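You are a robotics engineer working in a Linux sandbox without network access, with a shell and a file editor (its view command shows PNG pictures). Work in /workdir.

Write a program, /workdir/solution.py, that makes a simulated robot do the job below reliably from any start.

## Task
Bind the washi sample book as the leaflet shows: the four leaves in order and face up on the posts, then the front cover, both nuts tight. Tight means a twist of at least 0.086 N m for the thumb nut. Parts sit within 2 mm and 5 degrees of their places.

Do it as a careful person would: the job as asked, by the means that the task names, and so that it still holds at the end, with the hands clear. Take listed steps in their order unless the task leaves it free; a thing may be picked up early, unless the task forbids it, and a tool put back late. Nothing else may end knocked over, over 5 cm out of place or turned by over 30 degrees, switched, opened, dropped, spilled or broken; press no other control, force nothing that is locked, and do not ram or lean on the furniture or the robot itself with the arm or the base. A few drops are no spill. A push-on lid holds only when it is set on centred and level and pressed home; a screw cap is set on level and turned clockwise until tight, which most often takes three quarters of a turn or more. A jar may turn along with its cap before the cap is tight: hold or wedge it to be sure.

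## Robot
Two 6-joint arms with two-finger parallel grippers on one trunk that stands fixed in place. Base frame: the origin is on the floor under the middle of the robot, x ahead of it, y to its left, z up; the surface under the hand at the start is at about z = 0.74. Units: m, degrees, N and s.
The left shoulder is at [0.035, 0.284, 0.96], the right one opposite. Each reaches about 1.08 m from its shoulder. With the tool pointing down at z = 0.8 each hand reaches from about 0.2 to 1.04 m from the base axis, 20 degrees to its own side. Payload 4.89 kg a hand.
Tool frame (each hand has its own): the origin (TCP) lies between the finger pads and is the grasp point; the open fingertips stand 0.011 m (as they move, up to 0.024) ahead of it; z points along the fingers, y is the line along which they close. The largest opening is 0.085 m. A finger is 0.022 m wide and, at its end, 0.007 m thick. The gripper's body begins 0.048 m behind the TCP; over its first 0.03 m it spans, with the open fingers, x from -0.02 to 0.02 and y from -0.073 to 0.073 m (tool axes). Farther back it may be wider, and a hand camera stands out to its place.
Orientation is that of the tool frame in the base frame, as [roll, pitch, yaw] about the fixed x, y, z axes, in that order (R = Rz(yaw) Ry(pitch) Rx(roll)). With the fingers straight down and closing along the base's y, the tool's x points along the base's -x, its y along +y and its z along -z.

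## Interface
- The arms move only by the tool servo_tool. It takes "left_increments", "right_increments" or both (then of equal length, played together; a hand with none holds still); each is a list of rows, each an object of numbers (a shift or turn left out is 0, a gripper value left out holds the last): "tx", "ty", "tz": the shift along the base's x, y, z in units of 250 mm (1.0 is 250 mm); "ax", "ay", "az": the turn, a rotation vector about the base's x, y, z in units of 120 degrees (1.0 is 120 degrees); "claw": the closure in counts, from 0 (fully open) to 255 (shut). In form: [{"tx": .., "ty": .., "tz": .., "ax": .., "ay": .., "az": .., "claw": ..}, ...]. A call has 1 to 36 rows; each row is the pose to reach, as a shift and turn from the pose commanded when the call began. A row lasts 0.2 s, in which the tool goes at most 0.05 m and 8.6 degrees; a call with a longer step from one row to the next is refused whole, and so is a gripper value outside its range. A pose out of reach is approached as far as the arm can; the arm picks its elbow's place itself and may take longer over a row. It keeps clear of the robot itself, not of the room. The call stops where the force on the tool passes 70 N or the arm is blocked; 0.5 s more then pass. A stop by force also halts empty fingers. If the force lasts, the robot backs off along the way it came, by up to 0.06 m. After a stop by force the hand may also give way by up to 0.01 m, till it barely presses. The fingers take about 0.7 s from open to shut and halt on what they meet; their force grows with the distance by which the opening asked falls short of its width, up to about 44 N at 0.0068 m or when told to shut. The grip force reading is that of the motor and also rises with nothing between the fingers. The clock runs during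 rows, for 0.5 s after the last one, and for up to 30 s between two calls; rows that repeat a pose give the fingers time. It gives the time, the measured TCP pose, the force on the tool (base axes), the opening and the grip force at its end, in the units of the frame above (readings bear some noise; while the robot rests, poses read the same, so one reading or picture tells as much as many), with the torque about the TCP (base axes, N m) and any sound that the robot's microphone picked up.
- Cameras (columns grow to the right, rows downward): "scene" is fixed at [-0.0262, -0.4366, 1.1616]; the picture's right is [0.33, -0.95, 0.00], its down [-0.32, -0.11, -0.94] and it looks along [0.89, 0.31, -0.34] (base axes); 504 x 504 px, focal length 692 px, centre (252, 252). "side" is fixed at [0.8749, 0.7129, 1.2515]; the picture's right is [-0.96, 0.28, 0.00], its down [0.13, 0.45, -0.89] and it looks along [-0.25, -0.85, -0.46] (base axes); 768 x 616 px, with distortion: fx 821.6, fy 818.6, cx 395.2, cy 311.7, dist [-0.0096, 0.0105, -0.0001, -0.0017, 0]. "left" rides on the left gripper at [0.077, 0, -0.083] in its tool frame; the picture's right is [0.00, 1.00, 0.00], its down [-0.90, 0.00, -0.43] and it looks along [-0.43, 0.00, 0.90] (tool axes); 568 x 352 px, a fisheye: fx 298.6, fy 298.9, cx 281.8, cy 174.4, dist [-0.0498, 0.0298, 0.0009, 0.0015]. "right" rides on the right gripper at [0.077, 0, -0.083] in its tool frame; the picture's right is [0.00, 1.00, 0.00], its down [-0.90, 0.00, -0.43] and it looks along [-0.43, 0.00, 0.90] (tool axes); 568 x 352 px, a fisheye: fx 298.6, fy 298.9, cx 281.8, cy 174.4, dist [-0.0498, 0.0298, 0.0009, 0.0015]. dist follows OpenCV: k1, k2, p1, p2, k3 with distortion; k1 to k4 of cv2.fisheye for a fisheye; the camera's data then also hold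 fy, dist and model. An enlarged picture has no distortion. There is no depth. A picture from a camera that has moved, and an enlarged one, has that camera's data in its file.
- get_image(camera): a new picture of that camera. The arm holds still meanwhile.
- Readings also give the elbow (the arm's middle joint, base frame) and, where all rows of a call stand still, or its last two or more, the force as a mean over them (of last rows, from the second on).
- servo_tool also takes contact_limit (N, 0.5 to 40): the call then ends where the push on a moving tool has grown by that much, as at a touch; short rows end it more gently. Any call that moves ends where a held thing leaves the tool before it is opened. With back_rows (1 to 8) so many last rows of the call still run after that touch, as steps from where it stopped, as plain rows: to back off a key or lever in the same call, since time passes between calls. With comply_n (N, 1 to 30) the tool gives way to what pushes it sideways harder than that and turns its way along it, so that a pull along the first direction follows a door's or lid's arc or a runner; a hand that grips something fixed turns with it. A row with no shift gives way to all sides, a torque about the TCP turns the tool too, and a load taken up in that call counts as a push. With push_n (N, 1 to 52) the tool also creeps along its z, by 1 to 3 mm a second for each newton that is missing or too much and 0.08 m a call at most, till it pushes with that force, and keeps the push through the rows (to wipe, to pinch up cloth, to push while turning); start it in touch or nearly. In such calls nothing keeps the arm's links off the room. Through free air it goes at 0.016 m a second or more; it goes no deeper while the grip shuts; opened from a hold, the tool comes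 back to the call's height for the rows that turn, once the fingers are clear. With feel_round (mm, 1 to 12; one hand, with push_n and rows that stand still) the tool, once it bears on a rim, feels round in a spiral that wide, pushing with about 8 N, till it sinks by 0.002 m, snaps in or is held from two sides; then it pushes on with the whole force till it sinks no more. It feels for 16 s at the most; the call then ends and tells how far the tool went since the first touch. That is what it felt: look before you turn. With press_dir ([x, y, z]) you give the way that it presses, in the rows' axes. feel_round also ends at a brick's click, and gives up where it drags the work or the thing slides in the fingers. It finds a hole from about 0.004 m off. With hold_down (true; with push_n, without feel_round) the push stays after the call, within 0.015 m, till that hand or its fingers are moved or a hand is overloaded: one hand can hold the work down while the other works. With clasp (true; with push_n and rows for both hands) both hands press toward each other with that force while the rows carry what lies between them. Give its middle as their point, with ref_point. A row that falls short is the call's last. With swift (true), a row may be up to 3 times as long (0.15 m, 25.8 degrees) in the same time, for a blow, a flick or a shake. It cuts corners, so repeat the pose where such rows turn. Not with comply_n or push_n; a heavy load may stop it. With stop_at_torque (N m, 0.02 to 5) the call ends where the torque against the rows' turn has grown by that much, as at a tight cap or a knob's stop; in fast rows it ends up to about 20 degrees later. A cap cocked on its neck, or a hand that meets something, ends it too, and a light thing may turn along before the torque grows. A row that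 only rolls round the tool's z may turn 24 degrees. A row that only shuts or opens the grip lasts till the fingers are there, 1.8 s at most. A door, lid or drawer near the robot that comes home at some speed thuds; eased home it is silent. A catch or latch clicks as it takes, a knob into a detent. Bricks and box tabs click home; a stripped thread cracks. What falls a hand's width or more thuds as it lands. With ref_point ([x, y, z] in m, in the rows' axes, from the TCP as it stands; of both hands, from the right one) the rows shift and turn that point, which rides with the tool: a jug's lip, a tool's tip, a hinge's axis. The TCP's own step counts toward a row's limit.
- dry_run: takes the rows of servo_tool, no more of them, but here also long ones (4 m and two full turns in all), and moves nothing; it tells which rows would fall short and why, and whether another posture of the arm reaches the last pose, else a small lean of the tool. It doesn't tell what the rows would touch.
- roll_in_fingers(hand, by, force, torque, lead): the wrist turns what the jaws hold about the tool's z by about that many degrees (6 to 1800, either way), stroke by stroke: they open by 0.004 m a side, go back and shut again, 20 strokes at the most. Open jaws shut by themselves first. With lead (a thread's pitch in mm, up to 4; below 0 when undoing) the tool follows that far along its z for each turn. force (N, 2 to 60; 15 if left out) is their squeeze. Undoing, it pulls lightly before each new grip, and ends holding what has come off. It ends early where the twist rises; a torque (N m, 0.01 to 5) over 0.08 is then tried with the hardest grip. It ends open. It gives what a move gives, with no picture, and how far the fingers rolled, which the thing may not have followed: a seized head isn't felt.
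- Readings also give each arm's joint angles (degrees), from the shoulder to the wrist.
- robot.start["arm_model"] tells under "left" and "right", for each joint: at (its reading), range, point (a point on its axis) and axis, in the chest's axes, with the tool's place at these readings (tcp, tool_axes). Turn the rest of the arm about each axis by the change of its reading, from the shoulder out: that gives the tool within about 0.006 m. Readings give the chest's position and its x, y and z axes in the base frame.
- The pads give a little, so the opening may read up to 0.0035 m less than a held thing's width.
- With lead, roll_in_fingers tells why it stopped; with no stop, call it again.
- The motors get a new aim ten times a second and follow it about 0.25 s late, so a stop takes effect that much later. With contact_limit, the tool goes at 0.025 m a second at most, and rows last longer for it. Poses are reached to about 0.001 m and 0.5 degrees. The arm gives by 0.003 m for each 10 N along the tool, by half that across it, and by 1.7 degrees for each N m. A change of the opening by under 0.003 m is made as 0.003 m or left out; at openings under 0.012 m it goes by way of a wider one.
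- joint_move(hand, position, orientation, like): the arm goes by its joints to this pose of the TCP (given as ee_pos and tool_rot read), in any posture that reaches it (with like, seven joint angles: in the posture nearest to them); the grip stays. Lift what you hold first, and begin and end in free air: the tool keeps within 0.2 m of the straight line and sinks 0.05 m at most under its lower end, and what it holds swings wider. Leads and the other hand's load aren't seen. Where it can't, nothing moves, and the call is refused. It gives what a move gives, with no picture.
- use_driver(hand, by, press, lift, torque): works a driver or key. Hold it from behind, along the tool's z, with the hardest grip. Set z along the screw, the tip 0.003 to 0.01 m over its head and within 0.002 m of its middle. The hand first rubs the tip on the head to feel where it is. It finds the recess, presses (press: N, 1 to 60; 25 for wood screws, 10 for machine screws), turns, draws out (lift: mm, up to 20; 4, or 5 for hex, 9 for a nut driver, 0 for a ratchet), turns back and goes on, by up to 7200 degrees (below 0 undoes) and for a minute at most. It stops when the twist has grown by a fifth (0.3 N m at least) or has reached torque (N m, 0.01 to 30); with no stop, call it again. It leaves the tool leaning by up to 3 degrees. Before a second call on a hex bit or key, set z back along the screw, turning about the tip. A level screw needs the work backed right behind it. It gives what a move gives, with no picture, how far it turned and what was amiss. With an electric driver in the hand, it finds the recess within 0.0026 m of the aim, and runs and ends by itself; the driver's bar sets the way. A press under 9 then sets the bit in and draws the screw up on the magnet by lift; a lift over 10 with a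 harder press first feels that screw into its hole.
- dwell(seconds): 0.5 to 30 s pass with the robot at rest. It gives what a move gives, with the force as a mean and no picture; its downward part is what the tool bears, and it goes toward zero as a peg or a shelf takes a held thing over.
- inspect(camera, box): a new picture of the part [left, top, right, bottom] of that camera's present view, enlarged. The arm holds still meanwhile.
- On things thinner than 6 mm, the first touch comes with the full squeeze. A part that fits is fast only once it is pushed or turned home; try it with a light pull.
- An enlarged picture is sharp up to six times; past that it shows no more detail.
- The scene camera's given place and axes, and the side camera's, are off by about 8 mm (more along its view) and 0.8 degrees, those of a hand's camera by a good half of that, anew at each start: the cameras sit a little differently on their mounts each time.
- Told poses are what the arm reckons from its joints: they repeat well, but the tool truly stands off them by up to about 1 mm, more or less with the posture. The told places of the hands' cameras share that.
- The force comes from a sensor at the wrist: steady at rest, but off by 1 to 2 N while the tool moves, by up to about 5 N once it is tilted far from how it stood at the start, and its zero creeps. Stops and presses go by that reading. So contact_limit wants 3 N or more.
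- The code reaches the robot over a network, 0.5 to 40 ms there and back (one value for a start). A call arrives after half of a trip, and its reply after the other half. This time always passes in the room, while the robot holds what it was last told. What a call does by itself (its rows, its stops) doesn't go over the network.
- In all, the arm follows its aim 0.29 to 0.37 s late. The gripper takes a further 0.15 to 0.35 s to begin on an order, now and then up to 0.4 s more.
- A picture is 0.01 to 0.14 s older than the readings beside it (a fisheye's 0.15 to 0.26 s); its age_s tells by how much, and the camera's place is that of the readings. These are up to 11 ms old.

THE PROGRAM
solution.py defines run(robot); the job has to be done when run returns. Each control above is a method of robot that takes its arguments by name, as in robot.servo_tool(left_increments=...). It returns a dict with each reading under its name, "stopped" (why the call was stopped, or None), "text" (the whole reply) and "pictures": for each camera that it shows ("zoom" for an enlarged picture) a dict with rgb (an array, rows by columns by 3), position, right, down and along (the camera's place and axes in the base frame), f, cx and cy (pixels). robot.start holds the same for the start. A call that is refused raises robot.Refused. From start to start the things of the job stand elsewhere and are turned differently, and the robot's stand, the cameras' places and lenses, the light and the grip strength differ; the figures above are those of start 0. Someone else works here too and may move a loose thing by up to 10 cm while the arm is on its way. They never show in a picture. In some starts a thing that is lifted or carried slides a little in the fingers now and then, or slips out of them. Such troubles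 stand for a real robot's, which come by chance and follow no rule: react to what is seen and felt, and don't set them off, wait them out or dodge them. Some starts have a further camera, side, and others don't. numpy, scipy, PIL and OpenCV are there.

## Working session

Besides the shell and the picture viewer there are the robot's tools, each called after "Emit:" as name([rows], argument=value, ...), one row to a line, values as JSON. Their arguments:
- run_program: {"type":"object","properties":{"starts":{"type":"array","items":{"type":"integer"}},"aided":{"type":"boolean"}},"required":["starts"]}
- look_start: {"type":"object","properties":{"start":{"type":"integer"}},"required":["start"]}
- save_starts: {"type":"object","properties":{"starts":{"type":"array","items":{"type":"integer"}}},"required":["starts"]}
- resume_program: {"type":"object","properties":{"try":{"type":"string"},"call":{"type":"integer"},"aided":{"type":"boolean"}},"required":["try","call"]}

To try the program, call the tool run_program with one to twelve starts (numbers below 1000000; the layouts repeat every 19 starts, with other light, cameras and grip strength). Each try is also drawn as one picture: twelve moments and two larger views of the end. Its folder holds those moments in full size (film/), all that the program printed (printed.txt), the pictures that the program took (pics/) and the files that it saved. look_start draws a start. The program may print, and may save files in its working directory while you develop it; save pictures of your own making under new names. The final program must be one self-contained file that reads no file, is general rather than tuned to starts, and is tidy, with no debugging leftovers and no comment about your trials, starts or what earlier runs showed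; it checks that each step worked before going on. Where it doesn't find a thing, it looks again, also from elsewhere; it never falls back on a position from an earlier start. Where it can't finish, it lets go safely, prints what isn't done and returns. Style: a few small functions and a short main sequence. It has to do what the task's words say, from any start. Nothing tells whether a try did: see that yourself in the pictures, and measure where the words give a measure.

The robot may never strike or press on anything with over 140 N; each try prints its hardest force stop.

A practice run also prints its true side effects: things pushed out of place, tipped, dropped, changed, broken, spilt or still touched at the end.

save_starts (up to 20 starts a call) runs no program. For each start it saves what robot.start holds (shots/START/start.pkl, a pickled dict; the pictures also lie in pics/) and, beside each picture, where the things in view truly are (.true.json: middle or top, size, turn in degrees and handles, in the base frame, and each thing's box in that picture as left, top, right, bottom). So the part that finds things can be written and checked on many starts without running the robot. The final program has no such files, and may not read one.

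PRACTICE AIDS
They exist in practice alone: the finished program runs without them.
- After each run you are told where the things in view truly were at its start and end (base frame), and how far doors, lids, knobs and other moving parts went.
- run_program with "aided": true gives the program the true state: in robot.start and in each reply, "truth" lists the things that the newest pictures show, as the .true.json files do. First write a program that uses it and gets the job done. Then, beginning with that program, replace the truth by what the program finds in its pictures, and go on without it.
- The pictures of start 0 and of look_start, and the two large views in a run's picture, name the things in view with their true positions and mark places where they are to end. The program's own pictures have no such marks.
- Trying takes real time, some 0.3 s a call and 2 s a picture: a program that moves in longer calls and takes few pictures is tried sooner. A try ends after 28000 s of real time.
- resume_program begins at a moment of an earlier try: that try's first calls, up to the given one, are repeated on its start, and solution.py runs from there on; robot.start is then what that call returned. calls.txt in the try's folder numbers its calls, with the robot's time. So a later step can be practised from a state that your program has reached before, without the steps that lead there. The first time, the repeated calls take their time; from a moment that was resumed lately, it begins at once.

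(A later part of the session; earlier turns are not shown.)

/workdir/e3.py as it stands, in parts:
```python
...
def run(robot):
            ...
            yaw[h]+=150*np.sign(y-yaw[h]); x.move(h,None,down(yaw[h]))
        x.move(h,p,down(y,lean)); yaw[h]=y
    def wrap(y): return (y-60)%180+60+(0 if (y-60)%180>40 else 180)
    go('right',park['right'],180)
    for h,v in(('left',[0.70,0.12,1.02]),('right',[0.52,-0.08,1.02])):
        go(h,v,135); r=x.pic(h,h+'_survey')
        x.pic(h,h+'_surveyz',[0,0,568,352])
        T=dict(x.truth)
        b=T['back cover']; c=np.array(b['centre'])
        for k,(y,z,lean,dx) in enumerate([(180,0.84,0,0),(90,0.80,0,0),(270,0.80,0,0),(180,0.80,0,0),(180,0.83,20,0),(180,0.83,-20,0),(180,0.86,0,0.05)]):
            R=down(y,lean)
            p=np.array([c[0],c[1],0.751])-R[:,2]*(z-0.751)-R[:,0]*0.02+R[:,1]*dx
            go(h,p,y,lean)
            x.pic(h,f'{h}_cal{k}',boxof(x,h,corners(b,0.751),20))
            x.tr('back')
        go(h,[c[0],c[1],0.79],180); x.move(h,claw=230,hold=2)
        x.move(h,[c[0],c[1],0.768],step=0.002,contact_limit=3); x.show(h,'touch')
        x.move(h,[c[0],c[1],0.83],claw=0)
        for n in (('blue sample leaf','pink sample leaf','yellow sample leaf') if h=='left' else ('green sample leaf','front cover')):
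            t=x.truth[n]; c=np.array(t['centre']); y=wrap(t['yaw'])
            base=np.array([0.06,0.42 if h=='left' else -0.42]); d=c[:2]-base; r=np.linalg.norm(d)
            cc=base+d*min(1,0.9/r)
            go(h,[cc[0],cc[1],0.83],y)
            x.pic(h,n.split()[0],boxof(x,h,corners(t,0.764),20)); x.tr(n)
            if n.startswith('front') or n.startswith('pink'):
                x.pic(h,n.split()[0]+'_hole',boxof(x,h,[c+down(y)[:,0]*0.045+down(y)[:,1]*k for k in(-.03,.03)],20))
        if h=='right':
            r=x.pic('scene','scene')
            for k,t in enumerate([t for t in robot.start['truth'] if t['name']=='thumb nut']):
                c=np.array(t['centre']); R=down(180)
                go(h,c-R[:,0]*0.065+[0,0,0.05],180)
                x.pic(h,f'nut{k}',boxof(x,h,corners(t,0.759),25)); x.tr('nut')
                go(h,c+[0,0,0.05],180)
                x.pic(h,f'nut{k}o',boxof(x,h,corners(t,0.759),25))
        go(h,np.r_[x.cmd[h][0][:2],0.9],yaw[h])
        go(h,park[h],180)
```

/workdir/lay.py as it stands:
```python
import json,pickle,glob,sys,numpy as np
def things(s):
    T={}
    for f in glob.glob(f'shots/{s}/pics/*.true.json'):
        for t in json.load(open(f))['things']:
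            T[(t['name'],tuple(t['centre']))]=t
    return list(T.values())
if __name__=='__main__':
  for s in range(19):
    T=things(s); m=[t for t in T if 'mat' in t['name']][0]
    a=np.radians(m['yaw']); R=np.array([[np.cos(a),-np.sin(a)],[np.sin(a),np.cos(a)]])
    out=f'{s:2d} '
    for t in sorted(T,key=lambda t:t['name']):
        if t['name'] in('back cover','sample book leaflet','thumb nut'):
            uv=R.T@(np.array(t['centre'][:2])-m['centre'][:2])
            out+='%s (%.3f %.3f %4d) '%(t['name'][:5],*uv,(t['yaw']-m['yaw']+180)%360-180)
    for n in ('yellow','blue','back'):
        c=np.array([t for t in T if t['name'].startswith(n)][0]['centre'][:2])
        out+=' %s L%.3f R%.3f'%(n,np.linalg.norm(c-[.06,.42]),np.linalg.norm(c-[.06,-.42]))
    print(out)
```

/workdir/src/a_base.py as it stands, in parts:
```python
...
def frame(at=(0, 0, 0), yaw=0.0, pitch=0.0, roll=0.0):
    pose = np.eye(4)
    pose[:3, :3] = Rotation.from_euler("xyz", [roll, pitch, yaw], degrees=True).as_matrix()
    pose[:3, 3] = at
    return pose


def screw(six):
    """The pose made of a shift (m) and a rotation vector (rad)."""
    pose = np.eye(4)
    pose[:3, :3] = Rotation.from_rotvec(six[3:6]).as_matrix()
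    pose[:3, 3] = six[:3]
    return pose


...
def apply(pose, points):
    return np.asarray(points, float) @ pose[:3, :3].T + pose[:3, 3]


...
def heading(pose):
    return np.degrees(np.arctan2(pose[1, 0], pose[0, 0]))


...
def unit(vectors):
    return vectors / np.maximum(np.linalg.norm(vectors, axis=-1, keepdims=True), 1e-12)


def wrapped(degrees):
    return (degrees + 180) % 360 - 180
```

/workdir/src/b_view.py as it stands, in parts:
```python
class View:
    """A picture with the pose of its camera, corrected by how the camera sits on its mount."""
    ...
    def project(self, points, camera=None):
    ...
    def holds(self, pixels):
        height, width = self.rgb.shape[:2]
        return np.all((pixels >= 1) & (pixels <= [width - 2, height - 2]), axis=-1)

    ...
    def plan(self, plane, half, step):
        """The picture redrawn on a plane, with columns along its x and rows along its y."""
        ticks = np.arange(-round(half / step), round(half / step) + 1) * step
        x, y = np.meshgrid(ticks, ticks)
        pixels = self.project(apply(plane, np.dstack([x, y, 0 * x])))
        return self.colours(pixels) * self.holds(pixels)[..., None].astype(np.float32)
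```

```bash
cd /workdir; cat > src/b_parts.py <<'E'


# ---------------------------------------------------------------- the parts
# A part's frame lies in the middle of its top face. On a sheet, x runs along it and y to its spine.

HOLES = np.array([[-45, 16, 0], [45, 16, 0]]) * MM
POST_HEIGHT = 18 * MM
MAT_COLOUR = (50, 52, 56)


def edge(start, end):
    """Points along a straight edge (mm) that has the part on its left, with their outward normals."""
    start, end = np.array(start, float), np.array(end, float)
    length = np.linalg.norm(end - start)
    way = (end - start) / length
    return [[*(start + s * way), way[1], -way[0]] for s in np.arange(2, length - 1.9, 2)]


def rim(centre, radius, count, outward=1):
    ways = [(np.cos(a), np.sin(a)) for a in np.linspace(0, 2 * np.pi, count, endpoint=False)]
    return [[centre[0] + radius * c, centre[1] + radius * s, outward * c, outward * s] for c, s in ways]


class Part:
    """Outline and colours of a part's top face; all arguments are in mm."""

    def __init__(self, name, thickness, width, sides, plain, paint, extent):
        self.name, self.thickness, self.width = name, thickness * MM, width * MM
        outline = np.array([point for side in sides for point in side])
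        self.side = np.concatenate([[k] * len(side) for k, side in enumerate(sides)])
        self.points = np.c_[outline[:, :2] * MM, np.zeros(len(outline))]
        self.normals = np.c_[outline[:, 2:], np.zeros(len(outline))]
        self.plain = np.c_[np.array(plain) * MM, np.zeros(len(plain))]
        self.paint, self.extent = paint, np.array(extent) * MM
        self.radius = np.linalg.norm(self.points, axis=1).max()

    def drawing(self, step):
        """How the part looks on the mat from above, at one pixel a step."""
        counts = 2 * np.round(self.extent / step).astype(int) + 1
        x, y = np.meshgrid(*[(np.arange(4 * n) - 2 * n + 0.5) * step / 4 / MM for n in counts])
        fine = np.full((*x.shape, 3), MAT_COLOUR, np.float32)
        for shape, colour in self.paint:
            if len(shape) == 1:
                fine[np.hypot(x, y) < shape[0]] = colour
            else:
                fine[(x > shape[0]) & (x < shape[1]) & (y > shape[2]) & (y < shape[3])] = colour
        return cv2.resize(fine, tuple(counts.tolist()), interpolation=cv2.INTER_AREA)


def sheet(name, thickness, colour, patches=(), tab=None, fore=-25, holes=True):
    paint = [((-70, 70, fore, 25), colour), *patches]
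    fore_edge = edge((-70, fore), (70, fore))
    if tab is not None:
        paint.append(((tab - 15, tab + 15, fore - 8, fore), colour))
        fore_edge = [point for point in fore_edge if abs(point[0] - tab) > 18]
        fore_edge += edge((tab - 14, fore - 8), (tab + 14, fore - 8))
    sides = [edge((70, 25), (-70, 25)), fore_edge, edge((70, fore), (70, 25)), edge((-70, 25), (-70, fore))]
    sides += [rim(hole / MM, 3.25, 12, -1) for hole in HOLES if holes]
    plain = [(x, y) for x in (-62, -34, -20, -7, 7, 20, 34, 62) for y in (11, 16, 21)]
    part = Part(name, thickness, 25 - fore, sides, plain, paint, (80, 42))
    part.tab = tab
    return part


def leaf(name, tab, colour, swatches):
    patches = [((25.8 * k - 10, 25.8 * k + 10, -21.5, 5.5), c) for k, c in enumerate(swatches, -2)]
    return sheet(name + " leaf", 2, colour, patches, tab)


BROWN = (178, 143, 91)
BACK = sheet("back cover", 3, BROWN, fore=-33, holes=False)
BLUE = leaf("blue", 51.4, (118, 174, 225),
            [(87, 141, 207), (167, 204, 233), (80, 101, 158), (198, 221, 234), (144, 146, 203)])
GREEN = leaf("green", 17.1, (124, 195, 119),
             [(79, 141, 93), (170, 209, 120), (216, 211, 92), (95, 130, 105), (213, 119, 69)])
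YELLOW = leaf("yellow", -17.1, (230, 205, 95),
              [(230, 118, 85), (236, 185, 113), (218, 92, 89), (235, 215, 135), (228, 107, 69)])
PINK = leaf("pink", -51.4, (230, 146, 177),
            [(227, 115, 153), (234, 176, 197), (215, 91, 135), (234, 198, 210), (209, 88, 133)])
FRONT = sheet("front cover", 3, BROWN, [((-55, 55, -22, 4), (222, 219, 206)), ((-54, -37, -17, -1), (187, 91, 114)),
                                        ((39, 51, -15, -3), (202, 166, 54))])
NUT = Part("thumb nut", 11, 18, [rim((0, 0), 8.85, 48), rim((0, 0), 2.7, 24, -1)],
           [point[:2] for point in rim((0, 0), 5.8, 12)], [((9,), (220, 175, 80)), ((2.7,), (25, 20, 10))], (14, 14))
LEAFLET_ORDER = [BLUE, GREEN, YELLOW, PINK, FRONT]
E
cat > src/c_vision.py <<'E'


def solve(residuals, guess, spread, scale, rounds=4):
    """Robust least squares; spread tells how far each unknown may be expected to lie from zero."""
    guess, stiffness = np.array(guess, float), 1 / np.square(spread)
    for _ in range(rounds):
        errors = residuals(guess)
        slopes = np.column_stack([(residuals(guess + nudge) - errors) / 1e-6 for nudge in 1e-6 * np.eye(len(guess))])
        weights = 1 / (scale + errors ** 2 / scale) ** 2
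        guess -= np.linalg.solve(slopes.T @ (weights[:, None] * slopes) + np.diag(stiffness),
                                 slopes.T @ (weights * errors) + stiffness * guess)
    return guess


def likeness(colours, own):
    """1 for the colour own, also in some shade, and 0 for a clearly different one."""
    change = np.log(colours + 15) - np.log(own + 15)
    shade = change.mean(-1)
    return np.exp(-np.square(change - shade[..., None]).sum(-1) / 0.25 ** 2 - (shade / 0.55) ** 2)


class Edges:
    """Where a picture shows a part's own colour to end, within reach of its outline at a pose."""

    def __init__(self, view, part, pose, reach):
        pixels = view.project(apply(pose, part.points))
        along = unit(view.project(apply(pose, part.points + 1e-4 * np.cross(part.normals, [0, 0, 1]))) - pixels)
        across = along[:, ::-1] * [1, -1]
        gain = ((view.project(apply(pose, part.points + 1e-4 * part.normals)) - pixels) * across).sum(1) / 1e-4
        across *= np.sign(gain)[:, None]
        span = np.clip(reach * abs(gain), 2, 70)
        steps = np.arange(-np.ceil(span.max()) - 3, np.ceil(span.max()) + 3.1, 0.5)
        lines = pixels[:, None] + steps[:, None] * across[:, None]
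        colours = sum(view.colours(lines + shift * along[:, None]) for shift in (-1.5, 0, 1.5)) / 3
        own = likeness(colours, np.median(view.colours(view.project(apply(pose, part.plain))), axis=0))
        rise = np.linalg.norm(colours[:, 8:-4] - colours[:, 4:-8], axis=-1)
        inside, outside, steps = own[:, :-12], own[:, 12:], steps[6:-6]
        peak = (rise >= np.roll(rise, 1, 1)) & (rise >= np.roll(rise, -1, 1)) & (abs(steps) < span[:, None])
        merit = peak * np.sqrt(rise) * np.minimum(4 * inside, 1) * (inside > 1.3 * outside)
        rows, best = np.arange(len(pixels)), np.clip(merit.argmax(1), 1, len(steps) - 2)
        before, top, after = (rise[rows, best + k] for k in (-1, 0, 1))
        offset = steps[best] + np.clip(0.25 * (after - before) / np.maximum(2 * top - before - after, 1e-6), -0.5, 0.5)
        found = (merit[rows, best] > 2) & view.holds(pixels)
        self.view, self.points, self.side = view, part.points[found], part.side[found]
        self.pixels, self.across = (pixels + offset[:, None] * across)[found], across[found]
        self.scale, self.gain = np.maximum(span[found] / 4, 0.7), abs(gain[found])

    def errors(self, pose, camera=None):
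        return ((self.view.project(apply(pose, self.points), camera) - self.pixels) * self.across).sum(1)


def fit(view, part, pose, reach=4 * MM, rise=5 * MM, lean=0.01):
    """Moves a part's pose onto its edges. Also gives the share of each side of its outline that was seen."""
    change = np.zeros(6)
    for span in (reach, reach * 0.7, reach / 2, reach / 4, 0.7 * MM, 0.5 * MM):
        edges = Edges(view, part, pose @ screw(change), max(span, 0.5 * MM))
        change = solve(lambda x: edges.errors(pose @ screw(x)), change, [0.02, 0.02, rise, lean, lean, 0.2], edges.scale)
    pose = pose @ screw(change)
    close = abs(edges.errors(pose)) < np.maximum(0.3 * MM * edges.gain, 0.8)
    return pose, np.bincount(edges.side[close], minlength=part.side.max() + 1) / np.bincount(part.side)


def features(rgb):
    red, green, blue = np.moveaxis(rgb, -1, 0)
    return np.dstack([(red + green + blue) / 3, red - green, (red + green) / 2 - blue]).astype(np.float32)


def match(plan, drawing):
    """Normalised correlation of a drawing with each place of a plan."""
    pattern = drawing - drawing.mean((0, 1))
    height, width = pattern.shape[:2]
    product = cv2.matchTemplate(plan, pattern / np.linalg.norm(pattern), cv2.TM_CCORR)
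    variance = (cv2.blur(plan ** 2, (width, height)) - cv2.blur(plan, (width, height)) ** 2).sum(-1)
    variance = variance[height // 2:, width // 2:][:product.shape[0], :product.shape[1]]
    return product / np.sqrt((np.maximum(variance, 0) + 100) * height * width)


def search(view, part, plane, half, count=4):
    """The poses on a plane, up to half from its origin, where the picture is most like the part."""
    step = 1 * MM if part is NUT else 3 * MM
    drawing = features(part.drawing(step))
    plan = features(view.plan(plane, half + np.linalg.norm(part.extent), step))
    size = len(plan)
    peaks = []
    for angle in [0] if part is NUT else range(0, 360, 5):
        turn = cv2.getRotationMatrix2D((size // 2, size // 2), angle, 1)
        scores = match(cv2.warpAffine(plan, turn, (size, size)), drawing)
        rows, columns = np.nonzero((scores > 0.5) & (scores == cv2.dilate(scores, np.ones((9, 9)))))
        for row, column in zip(rows, columns):
            at = (np.array([column - scores.shape[1] // 2, row - scores.shape[0] // 2, 0])) * step
            peaks.append((scores[row, column], plane @ frame(yaw=angle) @ frame(at)))
    poses = []
    for _, pose in sorted(peaks, key=lambda peak: -peak[0]):
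        if len(poses) < count and all(np.linalg.norm(pose[:3, 3] - p[:3, 3]) > part.width / 2 for p in poses):
            poses.append(pose)
    return poses


def resemblance(view, part, pose):
    step = 1 * MM if part is NUT else 2 * MM
    drawing = features(part.drawing(step))
    scores = match(features(view.plan(pose, part.extent[0], step)), drawing)
    return scores[len(scores) // 2, 0]
E
python3 - <<'E'
s=open('/workdir/src/b_view.py').read()
s=s.replace('''        ticks = np.arange(-round(half / step), round(half / step) + 1) * step
        x, y = np.meshgrid(ticks, ticks)
        pixels = self.project(apply(plane, np.dstack([x, y, 0 * x])))
        return self.colours(pixels) * self.holds(pixels)[..., None].astype(np.float32)
''','''        size = 2 * round(half / step) + 1
        ticks = (np.arange(2 * size) - size + 0.5) * step / 2
        x, y = np.meshgrid(ticks, ticks)
        pixels = self.project(apply(plane, np.dstack([x, y, 0 * x])))
        fine = np.where(self.holds(pixels)[..., None], self.colours(pixels), np.float32(MAT_COLOUR))
        return cv2.resize(fine, (size, size), interpolation=cv2.INTER_AREA)
''')
open('/workdir/src/b_view.py','w').write(s)
E
cat > dev.py <<'E'
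import pickle,time,glob,os,sys
for f in ('a_base','b_parts','b_view','c_vision'): exec(open(f'/workdir/src/{f}.py').read())
np.set_printoptions(precision=2,suppress=True,linewidth=200)
PARTS={'back':BACK,'blue':BLUE,'green':GREEN,'yellow':YELLOW,'pink':PINK,'front':FRONT,'thumb':NUT}
def load(s,n,run='005',seat=np.eye(4)):
    d=pickle.load(open(f'/workdir/runs/{run}_start{s}/{n}.pkl','rb')); return d,View(d,seat)
def tpose(t):
    k=t['name'].split()[0]
    z={'back':.751}.get(k,t['foot_top_z'][1])
    return frame([*t['centre'][:2],z],t['yaw'])@frame((0,0.004*(k not in('front','thumb')),0))
E
cat > t1.py <<'E'
from dev import *
for s in (0,1,2,6,7,10):
  for h in ('left','right'):
    d,v=load(s,h+'_survey'); out=f'{s} {h[0]}'
    t0=time.time()
    for k,P in PARTS.items():
        ts=[tpose(t) for t in d['truth'] if t['name'].startswith(k)]
        ps=search(v,P,frame((*(v.pose[:2,3]+0.15*unit(v.pose[:2,2])),.751 if k=='back' else .762)),0.42)
        o=''
        for p in ps[:3 if k=='thumb' else 2]:
            e=min([np.linalg.norm(p[:2,3]-t[:2,3]) for t in ts]+[9])
            o+=' %.2f%s'%(resemblance(v,P,p),'(%d,%d)'%(e*1e3,0 if k=='thumb' else wrapped(heading(p)-heading(ts[0]))) if e<.03 else 'x')
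        out+=' | '+k[:3]+o
    print(out,'%.1fs'%(time.time()-t0))
E
python3 t1.py
```

```text
0 l | bac 0.95(3,-2) 0.74x | blu 0.87(7,-1) | gre 0.79(1,-1) 0.55x | yel 0.82x 0.79(7,-2) | pin 0.88(5,-2) 0.72x | fro 0.85(0,-1) 0.76x | thu 0.82(8,0) 0.80(6,0) 0.54x 9.3s
0 r | bac 0.86(12,-2) 0.70x | blu 0.86(13,-1) 0.53x | gre 0.79(12,-1) 0.53x | yel 0.73x 0.73(12,-2) | pin 0.83(11,-2) 0.66x | fro 0.85(10,-1) 0.69x | thu 0.93(12,0) 0.91(11,0) 0.52x 9.3s
1 l | bac 0.94(7,179) 0.67x | blu 0.90(2,-2) 0.50x | gre 0.82(2,3) 0.58x | yel 0.81x 0.75(0,2) | pin 0.85(2,-3) 0.70x | fro 0.82(3,-2) 0.76x | thu 0.88(2,0) 0.84(2,0) 0.53x 9.2s
1 r | bac 0.94(7,179) 0.79x | blu 0.89(5,-2) 0.50x | gre 0.84(4,-2) 0.54x | yel 0.81x 0.81(3,-3) | pin 0.84(5,-3) 0.70x | fro 0.84(5,-2) 0.75x | thu 0.93(5,0) 0.92(3,0) 0.52x 9.3s
2 l | bac 0.94(5,2) 0.79x | blu 0.88(4,-2) 0.51x | gre 0.82(6,3) 0.55x | yel 0.86(4,2) 0.81x | pin 0.87(3,2) 0.72x | fro 0.83(7,-2) 0.75x | thu 0.84(4,0) 0.81(4,0) 0.54x 9.5s
2 r | bac 0.92(5,-178) 0.75x | blu 0.87(7,-2) 0.50x | gre 0.83(1,-2) 0.54x | yel 0.81x 0.80(7,2) | pin 0.84(9,2) 0.71x | fro 0.83(3,-2) 0.74x | thu 0.93(3,0) 0.93(3,0) 0.51x 9.9s
6 l | bac 0.94(8,-1) 0.71x | blu 0.85(9,-2) 0.52x | gre 0.80(21,-2) 0.54x | yel 0.81x 0.76(9,2) | pin 0.82(6,2) 0.73x | fro 0.81(17,-2) 0.75x | thu 0.82(7,0) 0.78(8,0) 0.52x 9.3s
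6 r | bac 0.94(10,-1) 0.71x | blu 0.84(13,3) 0.54x | gre 0.63(7,3) 0.55x | yel 0.82x 0.74(13,2) | pin 0.83(12,2) 0.72x | fro 0.81(6,-2) 0.76x | thu 0.91(7,0) 0.87(7,0) 0.52x 9.4s
7 l | bac 0.96(6,180) 0.74x | blu 0.85(2,-2) 0.50x | gre 0.80(5,3) 0.54x | yel 0.81x 0.78(4,2) | pin 0.83(1,-3) 0.72x | fro 0.82(5,-2) 0.75x | thu 0.85(2,0) 0.83(2,0) 0.52x 9.2s
7 r | bac 0.94(16,180) 0.78x | blu 0.57x 0.54(5,-16) | gre 0.81(6,3) 0.55x | yel 0.82x 0.68x | pin 0.73x 0.67x | fro 0.80(6,-2) 0.76x | thu 0.91(3,0) 0.89(3,0) 9.6s
10 l | bac 0.94(7,178) 0.75x | blu 0.88(2,-2) 0.50x | gre 0.83(5,3) 0.55x | yel 0.82x 0.79(3,2) | pin 0.87(1,2) 0.72x | fro 0.83(4,-2) 0.75x | thu 0.85(2,0) 0.82(3,0) 0.53x 9.5s
10 r | bac 0.95(6,178) 0.75x | blu 0.86(2,-2) 0.51x | gre 0.83(4,3) 0.53x | yel 0.83x 0.78(1,2) | pin 0.84(4,2) 0.72x | fro 0.83(3,-2) 0.75x | thu 0.93(3,0) 0.92(5,0) 0.54x 9.2s
```

```bash
cd /workdir && ls && ls src runs && cat src/a_base.py src/b_parts.py src/b_view.py
```

```text
cat.py
dev.py
dump.py
e1.py
e2.py
e3.py
g0.py
g1.py
kin.py
lay.py
mont.py
pics
runs
shots
solution.py
src
start0
t1.py
v
xlib.py
runs:
002_start0
003_start0
004_start0
005_start0
005_start1
005_start10
005_start2
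005_start6
005_start7

src:
a_base.py
b_parts.py
b_view.py
c_vision.py
import cv2
import numpy as np
from scipy.spatial.transform import Rotation

MM = 0.001


def frame(at=(0, 0, 0), yaw=0.0, pitch=0.0, roll=0.0):
    pose = np.eye(4)
    pose[:3, :3] = Rotation.from_euler("xyz", [roll, pitch, yaw], degrees=True).as_matrix()
    pose[:3, 3] = at
    return pose


def screw(six):
    """The pose made of a shift (m) and a rotation vector (rad)."""
    pose = np.eye(4)
    pose[:3, :3] = Rotation.from_rotvec(six[3:6]).as_matrix()
    pose[:3, 3] = six[:3]
    return pose


def inverse(pose):
    return np.linalg.inv(pose)


def apply(pose, points):
    return np.asarray(points, float) @ pose[:3, :3].T + pose[:3, 3]


def lifted(pose, height):
    return frame((0, 0, height)) @ pose


def heading(pose):
    return np.degrees(np.arctan2(pose[1, 0], pose[0, 0]))


def tilt(pose):
    return np.degrees(np.arccos(np.clip(abs(pose[2, 2]), 0, 1)))


def levelled(pose):
    return frame(pose[:3, 3], heading(pose))


def unit(vectors):
    return vectors / np.maximum(np.linalg.norm(vectors, axis=-1, keepdims=True), 1e-12)


def wrapped(degrees):
    return (degrees + 180) % 360 - 180


# ---------------------------------------------------------------- the parts
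# A part's frame lies in the middle of its top face. On a sheet, x runs along it and y to its spine.

HOLES = np.array([[-45, 16, 0], [45, 16, 0]]) * MM
POST_HEIGHT = 18 * MM
MAT_COLOUR = (50, 52, 56)


def edge(start, end):
    """Points along a straight edge (mm) that has the part on its left, with their outward normals."""
    start, end = np.array(start, float), np.array(end, float)
    length = np.linalg.norm(end - start)
    way = (end - start) / length
    return [[*(start + s * way), way[1], -way[0]] for s in np.arange(2, length - 1.9, 2)]


def rim(centre, radius, count, outward=1):
    ways = [(np.cos(a), np.sin(a)) for a in np.linspace(0, 2 * np.pi, count, endpoint=False)]
    return [[centre[0] + radius * c, centre[1] + radius * s, outward * c, outward * s] for c, s in ways]


class Part:
    """Outline and colours of a part's top face; all arguments are in mm."""

    def __init__(self, name, thickness, width, sides, plain, paint, extent):
        self.name, self.thickness, self.width = name, thickness * MM, width * MM
        outline = np.array([point for side in sides for point in side])
        self.side = np.concatenate([[k] * len(side) for k, side in enumerate(sides)])
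        self.points = np.c_[outline[:, :2] * MM, np.zeros(len(outline))]
        self.normals = np.c_[outline[:, 2:], np.zeros(len(outline))]
        self.plain = np.c_[np.array(plain) * MM, np.zeros(len(plain))]
        self.paint, self.extent = paint, np.array(extent) * MM
        self.radius = np.linalg.norm(self.points, axis=1).max()

    def drawing(self, step):
        """How the part looks on the mat from above, at one pixel a step."""
        counts = 2 * np.round(self.extent / step).astype(int) + 1
        x, y = np.meshgrid(*[(np.arange(4 * n) - 2 * n + 0.5) * step / 4 / MM for n in counts])
        fine = np.full((*x.shape, 3), MAT_COLOUR, np.float32)
        for shape, colour in self.paint:
            if len(shape) == 1:
                fine[np.hypot(x, y) < shape[0]] = colour
            else:
                fine[(x > shape[0]) & (x < shape[1]) & (y > shape[2]) & (y < shape[3])] = colour
        return cv2.resize(fine, tuple(counts.tolist()), interpolation=cv2.INTER_AREA)


def sheet(name, thickness, colour, patches=(), tab=None, fore=-25, holes=True):
    paint = [((-70, 70, fore, 25), colour), *patches]
    fore_edge = edge((-70, fore), (70, fore))
    if tab is not None:
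        paint.append(((tab - 15, tab + 15, fore - 8, fore), colour))
        fore_edge = [point for point in fore_edge if abs(point[0] - tab) > 18]
        fore_edge += edge((tab - 14, fore - 8), (tab + 14, fore - 8))
    sides = [edge((70, 25), (-70, 25)), fore_edge, edge((70, fore), (70, 25)), edge((-70, 25), (-70, fore))]
    sides += [rim(hole / MM, 3.25, 12, -1) for hole in HOLES if holes]
    plain = [(x, y) for x in (-62, -34, -20, -7, 7, 20, 34, 62) for y in (11, 16, 21)]
    part = Part(name, thickness, 25 - fore, sides, plain, paint, (80, 42))
    part.tab = tab
    return part


def leaf(name, tab, colour, swatches):
    patches = [((25.8 * k - 10, 25.8 * k + 10, -21.5, 5.5), c) for k, c in enumerate(swatches, -2)]
    return sheet(name + " leaf", 2, colour, patches, tab)


BROWN = (178, 143, 91)
BACK = sheet("back cover", 3, BROWN, fore=-33, holes=False)
BLUE = leaf("blue", 51.4, (118, 174, 225),
            [(87, 141, 207), (167, 204, 233), (80, 101, 158), (198, 221, 234), (144, 146, 203)])
GREEN = leaf("green", 17.1, (124, 195, 119),
             [(79, 141, 93), (170, 209, 120), (216, 211, 92), (95, 130, 105), (213, 119, 69)])
YELLOW = leaf("yellow", -17.1, (230, 205, 95),
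              [(230, 118, 85), (236, 185, 113), (218, 92, 89), (235, 215, 135), (228, 107, 69)])
PINK = leaf("pink", -51.4, (230, 146, 177),
            [(227, 115, 153), (234, 176, 197), (215, 91, 135), (234, 198, 210), (209, 88, 133)])
FRONT = sheet("front cover", 3, BROWN, [((-55, 55, -22, 4), (222, 219, 206)), ((-54, -37, -17, -1), (187, 91, 114)),
                                        ((39, 51, -15, -3), (202, 166, 54))])
NUT = Part("thumb nut", 11, 18, [rim((0, 0), 8.85, 48), rim((0, 0), 2.7, 24, -1)],
           [point[:2] for point in rim((0, 0), 5.8, 12)], [((9,), (220, 175, 80)), ((2.7,), (25, 20, 10))], (14, 14))
LEAFLET_ORDER = [BLUE, GREEN, YELLOW, PINK, FRONT]


class View:
    """A picture with the pose of its camera, corrected by how the camera sits on its mount."""

    def __init__(self, picture, seat=np.eye(4)):
        self.picture = picture
        self.rgb = cv2.GaussianBlur(np.asarray(picture["rgb"], np.float32), (0, 0), 0.7)
        axes = np.column_stack([picture["right"], picture["down"], picture["along"]])
        self.told = frame(picture["position"])
        self.told[:3, :3] = Rotation.from_matrix(axes).as_matrix()
        self.pose = self.told @ seat

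    def project(self, points, camera=None):
        camera = self.pose if camera is None else camera
        local = (np.asarray(points, float) - camera[:3, 3]) @ camera[:3, :3]
        flat = local[..., :2] / np.maximum(local[..., 2:], 1e-4)
        picture = self.picture
        if picture.get("model") == "fisheye":
            radius = np.maximum(np.linalg.norm(flat, axis=-1, keepdims=True), 1e-9)
            angle = np.arctan(radius)
            flat = flat / radius * angle * np.polyval([*picture["dist"][3::-1], 1], angle ** 2)
        return flat * [picture["f"], picture.get("fy", picture["f"])] + [picture["cx"] - 0.5, picture["cy"] - 0.5]

    def holds(self, pixels):
        height, width = self.rgb.shape[:2]
        return np.all((pixels >= 1) & (pixels <= [width - 2, height - 2]), axis=-1)

    def colours(self, pixels):
        grid = np.clip(pixels, -9, 9999).astype(np.float32).reshape(-1, pixels.shape[-2], 2)
        found = cv2.remap(self.rgb, grid, None, cv2.INTER_LINEAR, borderMode=cv2.BORDER_REPLICATE)
        return found.reshape(*pixels.shape[:-1], 3)

    def plan(self, plane, half, step):
        """The picture redrawn on a plane, with columns along its x and rows along its y."""
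        size = 2 * round(half / step) + 1
        ticks = (np.arange(2 * size) - size + 0.5) * step / 2
        x, y = np.meshgrid(ticks, ticks)
        pixels = self.project(apply(plane, np.dstack([x, y, 0 * x])))
        fine = np.where(self.holds(pixels)[..., None], self.colours(pixels), np.float32(MAT_COLOUR))
        return cv2.resize(fine, (size, size), interpolation=cv2.INTER_AREA)
```

```bash
cd /workdir && cat src/c_vision.py dev.py t1.py kin.py
```

```text
def solve(residuals, guess, spread, scale, rounds=4):
    """Robust least squares; spread tells how far each unknown may be expected to lie from zero."""
    guess, stiffness = np.array(guess, float), 1 / np.square(spread)
    for _ in range(rounds):
        errors = residuals(guess)
        slopes = np.column_stack([(residuals(guess + nudge) - errors) / 1e-6 for nudge in 1e-6 * np.eye(len(guess))])
        weights = 1 / (scale + errors ** 2 / scale) ** 2
        guess -= np.linalg.solve(slopes.T @ (weights[:, None] * slopes) + np.diag(stiffness),
                                 slopes.T @ (weights * errors) + stiffness * guess)
    return guess


def likeness(colours, own):
    """1 for the colour own, also in some shade, and 0 for a clearly different one."""
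    change = np.log(colours + 15) - np.log(own + 15)
    shade = change.mean(-1)
    return np.exp(-np.square(change - shade[..., None]).sum(-1) / 0.25 ** 2 - (shade / 0.55) ** 2)


class Edges:
    """Where a picture shows a part's own colour to end, within reach of its outline at a pose."""

    def __init__(self, view, part, pose, reach):
        pixels = view.project(apply(pose, part.points))
        along = unit(view.project(apply(pose, part.points + 1e-4 * np.cross(part.normals, [0, 0, 1]))) - pixels)
        across = along[:, ::-1] * [1, -1]
        gain = ((view.project(apply(pose, part.points + 1e-4 * part.normals)) - pixels) * across).sum(1) / 1e-4
        across *= np.sign(gain)[:, None]
        span = np.clip(reach * abs(gain), 2, 70)
        steps = np.arange(-np.ceil(span.max()) - 3, np.ceil(span.max()) + 3.1, 0.5)
        lines = pixels[:, None] + steps[:, None] * across[:, None]
        colours = sum(view.colours(lines + shift * along[:, None]) for shift in (-1.5, 0, 1.5)) / 3
        own = likeness(colours, np.median(view.colours(view.project(apply(pose, part.plain))), axis=0))
        rise = np.linalg.norm(colours[:, 8:-4] - colours[:, 4:-8], axis=-1)
        inside, outside, steps = own[:, :-12], own[:, 12:], steps[6:-6]
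        peak = (rise >= np.roll(rise, 1, 1)) & (rise >= np.roll(rise, -1, 1)) & (abs(steps) < span[:, None])
        merit = peak * np.sqrt(rise) * np.minimum(4 * inside, 1) * (inside > 1.3 * outside)
        rows, best = np.arange(len(pixels)), np.clip(merit.argmax(1), 1, len(steps) - 2)
        before, top, after = (rise[rows, best + k] for k in (-1, 0, 1))
        offset = steps[best] + np.clip(0.25 * (after - before) / np.maximum(2 * top - before - after, 1e-6), -0.5, 0.5)
        found = (merit[rows, best] > 2) & view.holds(pixels)
        self.view, self.points, self.side = view, part.points[found], part.side[found]
        self.pixels, self.across = (pixels + offset[:, None] * across)[found], across[found]
        self.scale, self.gain = np.maximum(span[found] / 4, 0.7), abs(gain[found])

    def errors(self, pose, camera=None):
        return ((self.view.project(apply(pose, self.points), camera) - self.pixels) * self.across).sum(1)


def fit(view, part, pose, reach=4 * MM, rise=5 * MM, lean=0.01):
    """Moves a part's pose onto its edges. Also gives the share of each side of its outline that was seen."""
    change = np.zeros(6)
    for span in (reach, reach * 0.7, reach / 2, reach / 4, 0.7 * MM, 0.5 * MM):
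        edges = Edges(view, part, pose @ screw(change), max(span, 0.5 * MM))
        change = solve(lambda x: edges.errors(pose @ screw(x)), change, [0.02, 0.02, rise, lean, lean, 0.2], edges.scale)
    pose = pose @ screw(change)
    close = abs(edges.errors(pose)) < np.maximum(0.3 * MM * edges.gain, 0.8)
    return pose, np.bincount(edges.side[close], minlength=part.side.max() + 1) / np.bincount(part.side)


def features(rgb):
    red, green, blue = np.moveaxis(rgb, -1, 0)
    return np.dstack([(red + green + blue) / 3, red - green, (red + green) / 2 - blue]).astype(np.float32)


def match(plan, drawing):
    """Normalised correlation of a drawing with each place of a plan."""
    pattern = drawing - drawing.mean((0, 1))
    height, width = pattern.shape[:2]
    product = cv2.matchTemplate(plan, pattern / np.linalg.norm(pattern), cv2.TM_CCORR)
    variance = (cv2.blur(plan ** 2, (width, height)) - cv2.blur(plan, (width, height)) ** 2).sum(-1)
    variance = variance[height // 2:, width // 2:][:product.shape[0], :product.shape[1]]
    return product / np.sqrt((np.maximum(variance, 0) + 100) * height * width)


def search(view, part, plane, half, count=4):
    """The poses on a plane, up to half from its origin, where the picture is most like the part."""
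    step = 1 * MM if part is NUT else 3 * MM
    drawing = features(part.drawing(step))
    plan = features(view.plan(plane, half + np.linalg.norm(part.extent), step))
    size = len(plan)
    peaks = []
    for angle in [0] if part is NUT else range(0, 360, 5):
        turn = cv2.getRotationMatrix2D((size // 2, size // 2), angle, 1)
        scores = match(cv2.warpAffine(plan, turn, (size, size)), drawing)
        rows, columns = np.nonzero((scores > 0.5) & (scores == cv2.dilate(scores, np.ones((9, 9)))))
        for row, column in zip(rows, columns):
            at = (np.array([column - scores.shape[1] // 2, row - scores.shape[0] // 2, 0])) * step
            peaks.append((scores[row, column], plane @ frame(yaw=angle) @ frame(at)))
    poses = []
    for _, pose in sorted(peaks, key=lambda peak: -peak[0]):
        if len(poses) < count and all(np.linalg.norm(pose[:3, 3] - p[:3, 3]) > part.width / 2 for p in poses):
            poses.append(pose)
    return poses


def resemblance(view, part, pose):
    step = 1 * MM if part is NUT else 2 * MM
    drawing = features(part.drawing(step))
    scores = match(features(view.plan(pose, part.extent[0], step)), drawing)
    return scores[len(scores) // 2, 0]
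import pickle,time,glob,os,sys
for f in ('a_base','b_parts','b_view','c_vision'): exec(open(f'/workdir/src/{f}.py').read())
np.set_printoptions(precision=2,suppress=True,linewidth=200)
PARTS={'back':BACK,'blue':BLUE,'green':GREEN,'yellow':YELLOW,'pink':PINK,'front':FRONT,'thumb':NUT}
def load(s,n,run='005',seat=np.eye(4)):
    d=pickle.load(open(f'/workdir/runs/{run}_start{s}/{n}.pkl','rb')); return d,View(d,seat)
def tpose(t):
    k=t['name'].split()[0]
    z={'back':.751}.get(k,t['foot_top_z'][1])
    return frame([*t['centre'][:2],z],t['yaw'])@frame((0,0.004*(k not in('front','thumb')),0))
from dev import *
for s in (0,1,2,6,7,10):
  for h in ('left','right'):
    d,v=load(s,h+'_survey'); out=f'{s} {h[0]}'
    t0=time.time()
    for k,P in PARTS.items():
        ts=[tpose(t) for t in d['truth'] if t['name'].startswith(k)]
        ps=search(v,P,frame((*(v.pose[:2,3]+0.15*unit(v.pose[:2,2])),.751 if k=='back' else .762)),0.42)
        o=''
        for p in ps[:3 if k=='thumb' else 2]:
            e=min([np.linalg.norm(p[:2,3]-t[:2,3]) for t in ts]+[9])
            o+=' %.2f%s'%(resemblance(v,P,p),'(%d,%d)'%(e*1e3,0 if k=='thumb' else wrapped(heading(p)-heading(ts[0]))) if e<.03 else 'x')
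        out+=' | '+k[:3]+o
    print(out,'%.1fs'%(time.time()-t0))
import numpy as np, pickle
from scipy.spatial.transform import Rotation as Rot
from lay import things
UP=np.array([0,0,1.])
def frame(p=(0,0,0),yaw=0,pitch=0,roll=0):
    T=np.eye(4); T[:3,:3]=Rot.from_euler('xyz',[roll,pitch,yaw],degrees=True).as_matrix(); T[:3,3]=p; return T
def posture(side,T):
    s=1 if side=='left' else -1
    base=np.array([0.06,0.42*s,0.96])
    w=T[:3,3]-0.2419*T[:3,2]-base
    b=np.arctan2(w[1],w[0])+s*np.arcsin(0.134/np.hypot(w[0],w[1]))
    n=np.array([-np.sin(b),np.cos(b),0])
    a5=np.cross(T[:3,2],n); a5/=np.linalg.norm(a5)
    w1=w-0.1*a5+s*0.134*n
    q6=np.degrees(np.arctan2(-(T[:3,1]@a5),-(T[:3,0]@a5)))
    return np.linalg.norm(w1),q6,w1+base,np.degrees(b)
if __name__=='__main__':
    for s in range(3):
        st=pickle.load(open(f'shots/{s}/start.pkl','rb'))
        for h in('left','right'):
            T=np.eye(4);T[:3,:3]=Rot.from_euler('xyz',st[h+'_tool_rot'],degrees=True).as_matrix();T[:3,3]=st[h+'_ee_pos']
            r=posture(h,T); e=st[h+'_joint angles'][3]
            print(h,r,st[h+'_joint angles'],np.sqrt(.425**2+.3922**2+2*.425*.3922*np.cos(np.radians(e))))
    print(posture('left',frame((0.8859,0.0565,0.7784),-133.9,0,180)),np.sqrt(.425**2+.3922**2+2*.425*.3922*np.cos(np.radians(27))))
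    for s in range(19):
        Tt={t['name'].split()[0]:t for t in things(s)}
        B=frame(Tt['back']['centre'],Tt['back']['yaw']); B[2,3]=0.765
        out=f'{s:2d}'
        for n in('blue','green','yellow','pink','front'):
            L=frame(Tt[n]['centre'],Tt[n]['yaw'])@frame((0,0.004*(n!='front'),0))
            opts=[]
            for h in('left','right'):
              for flip in(0,180):
                for lean in range(0,35,2):
                  off={'yellow':0.016,'green':-0.016}.get(n,0)
                  G=frame((off,0,0),0,lean)@frame((0,0,0.016),flip,0,180)
                  ps=[posture(h,X@G) for X in(L,frame((0,0,.04))@L,B@frame((0,.004,0)),frame((0,0,.04))@B@frame((0,.004,0)))]
                  if max(p[0] for p in ps)<0.808 and max(abs(p[1]) for p in ps)<165:
                    opts.append((lean,max(p[0] for p in ps),h,flip)); break
            o=min(opts) if opts else None
            out+='  %s %s'%(n,'NONE' if o is None else '%s lean%d r%.3f'%(o[2][0],o[0],o[1]))
        print(out)
```

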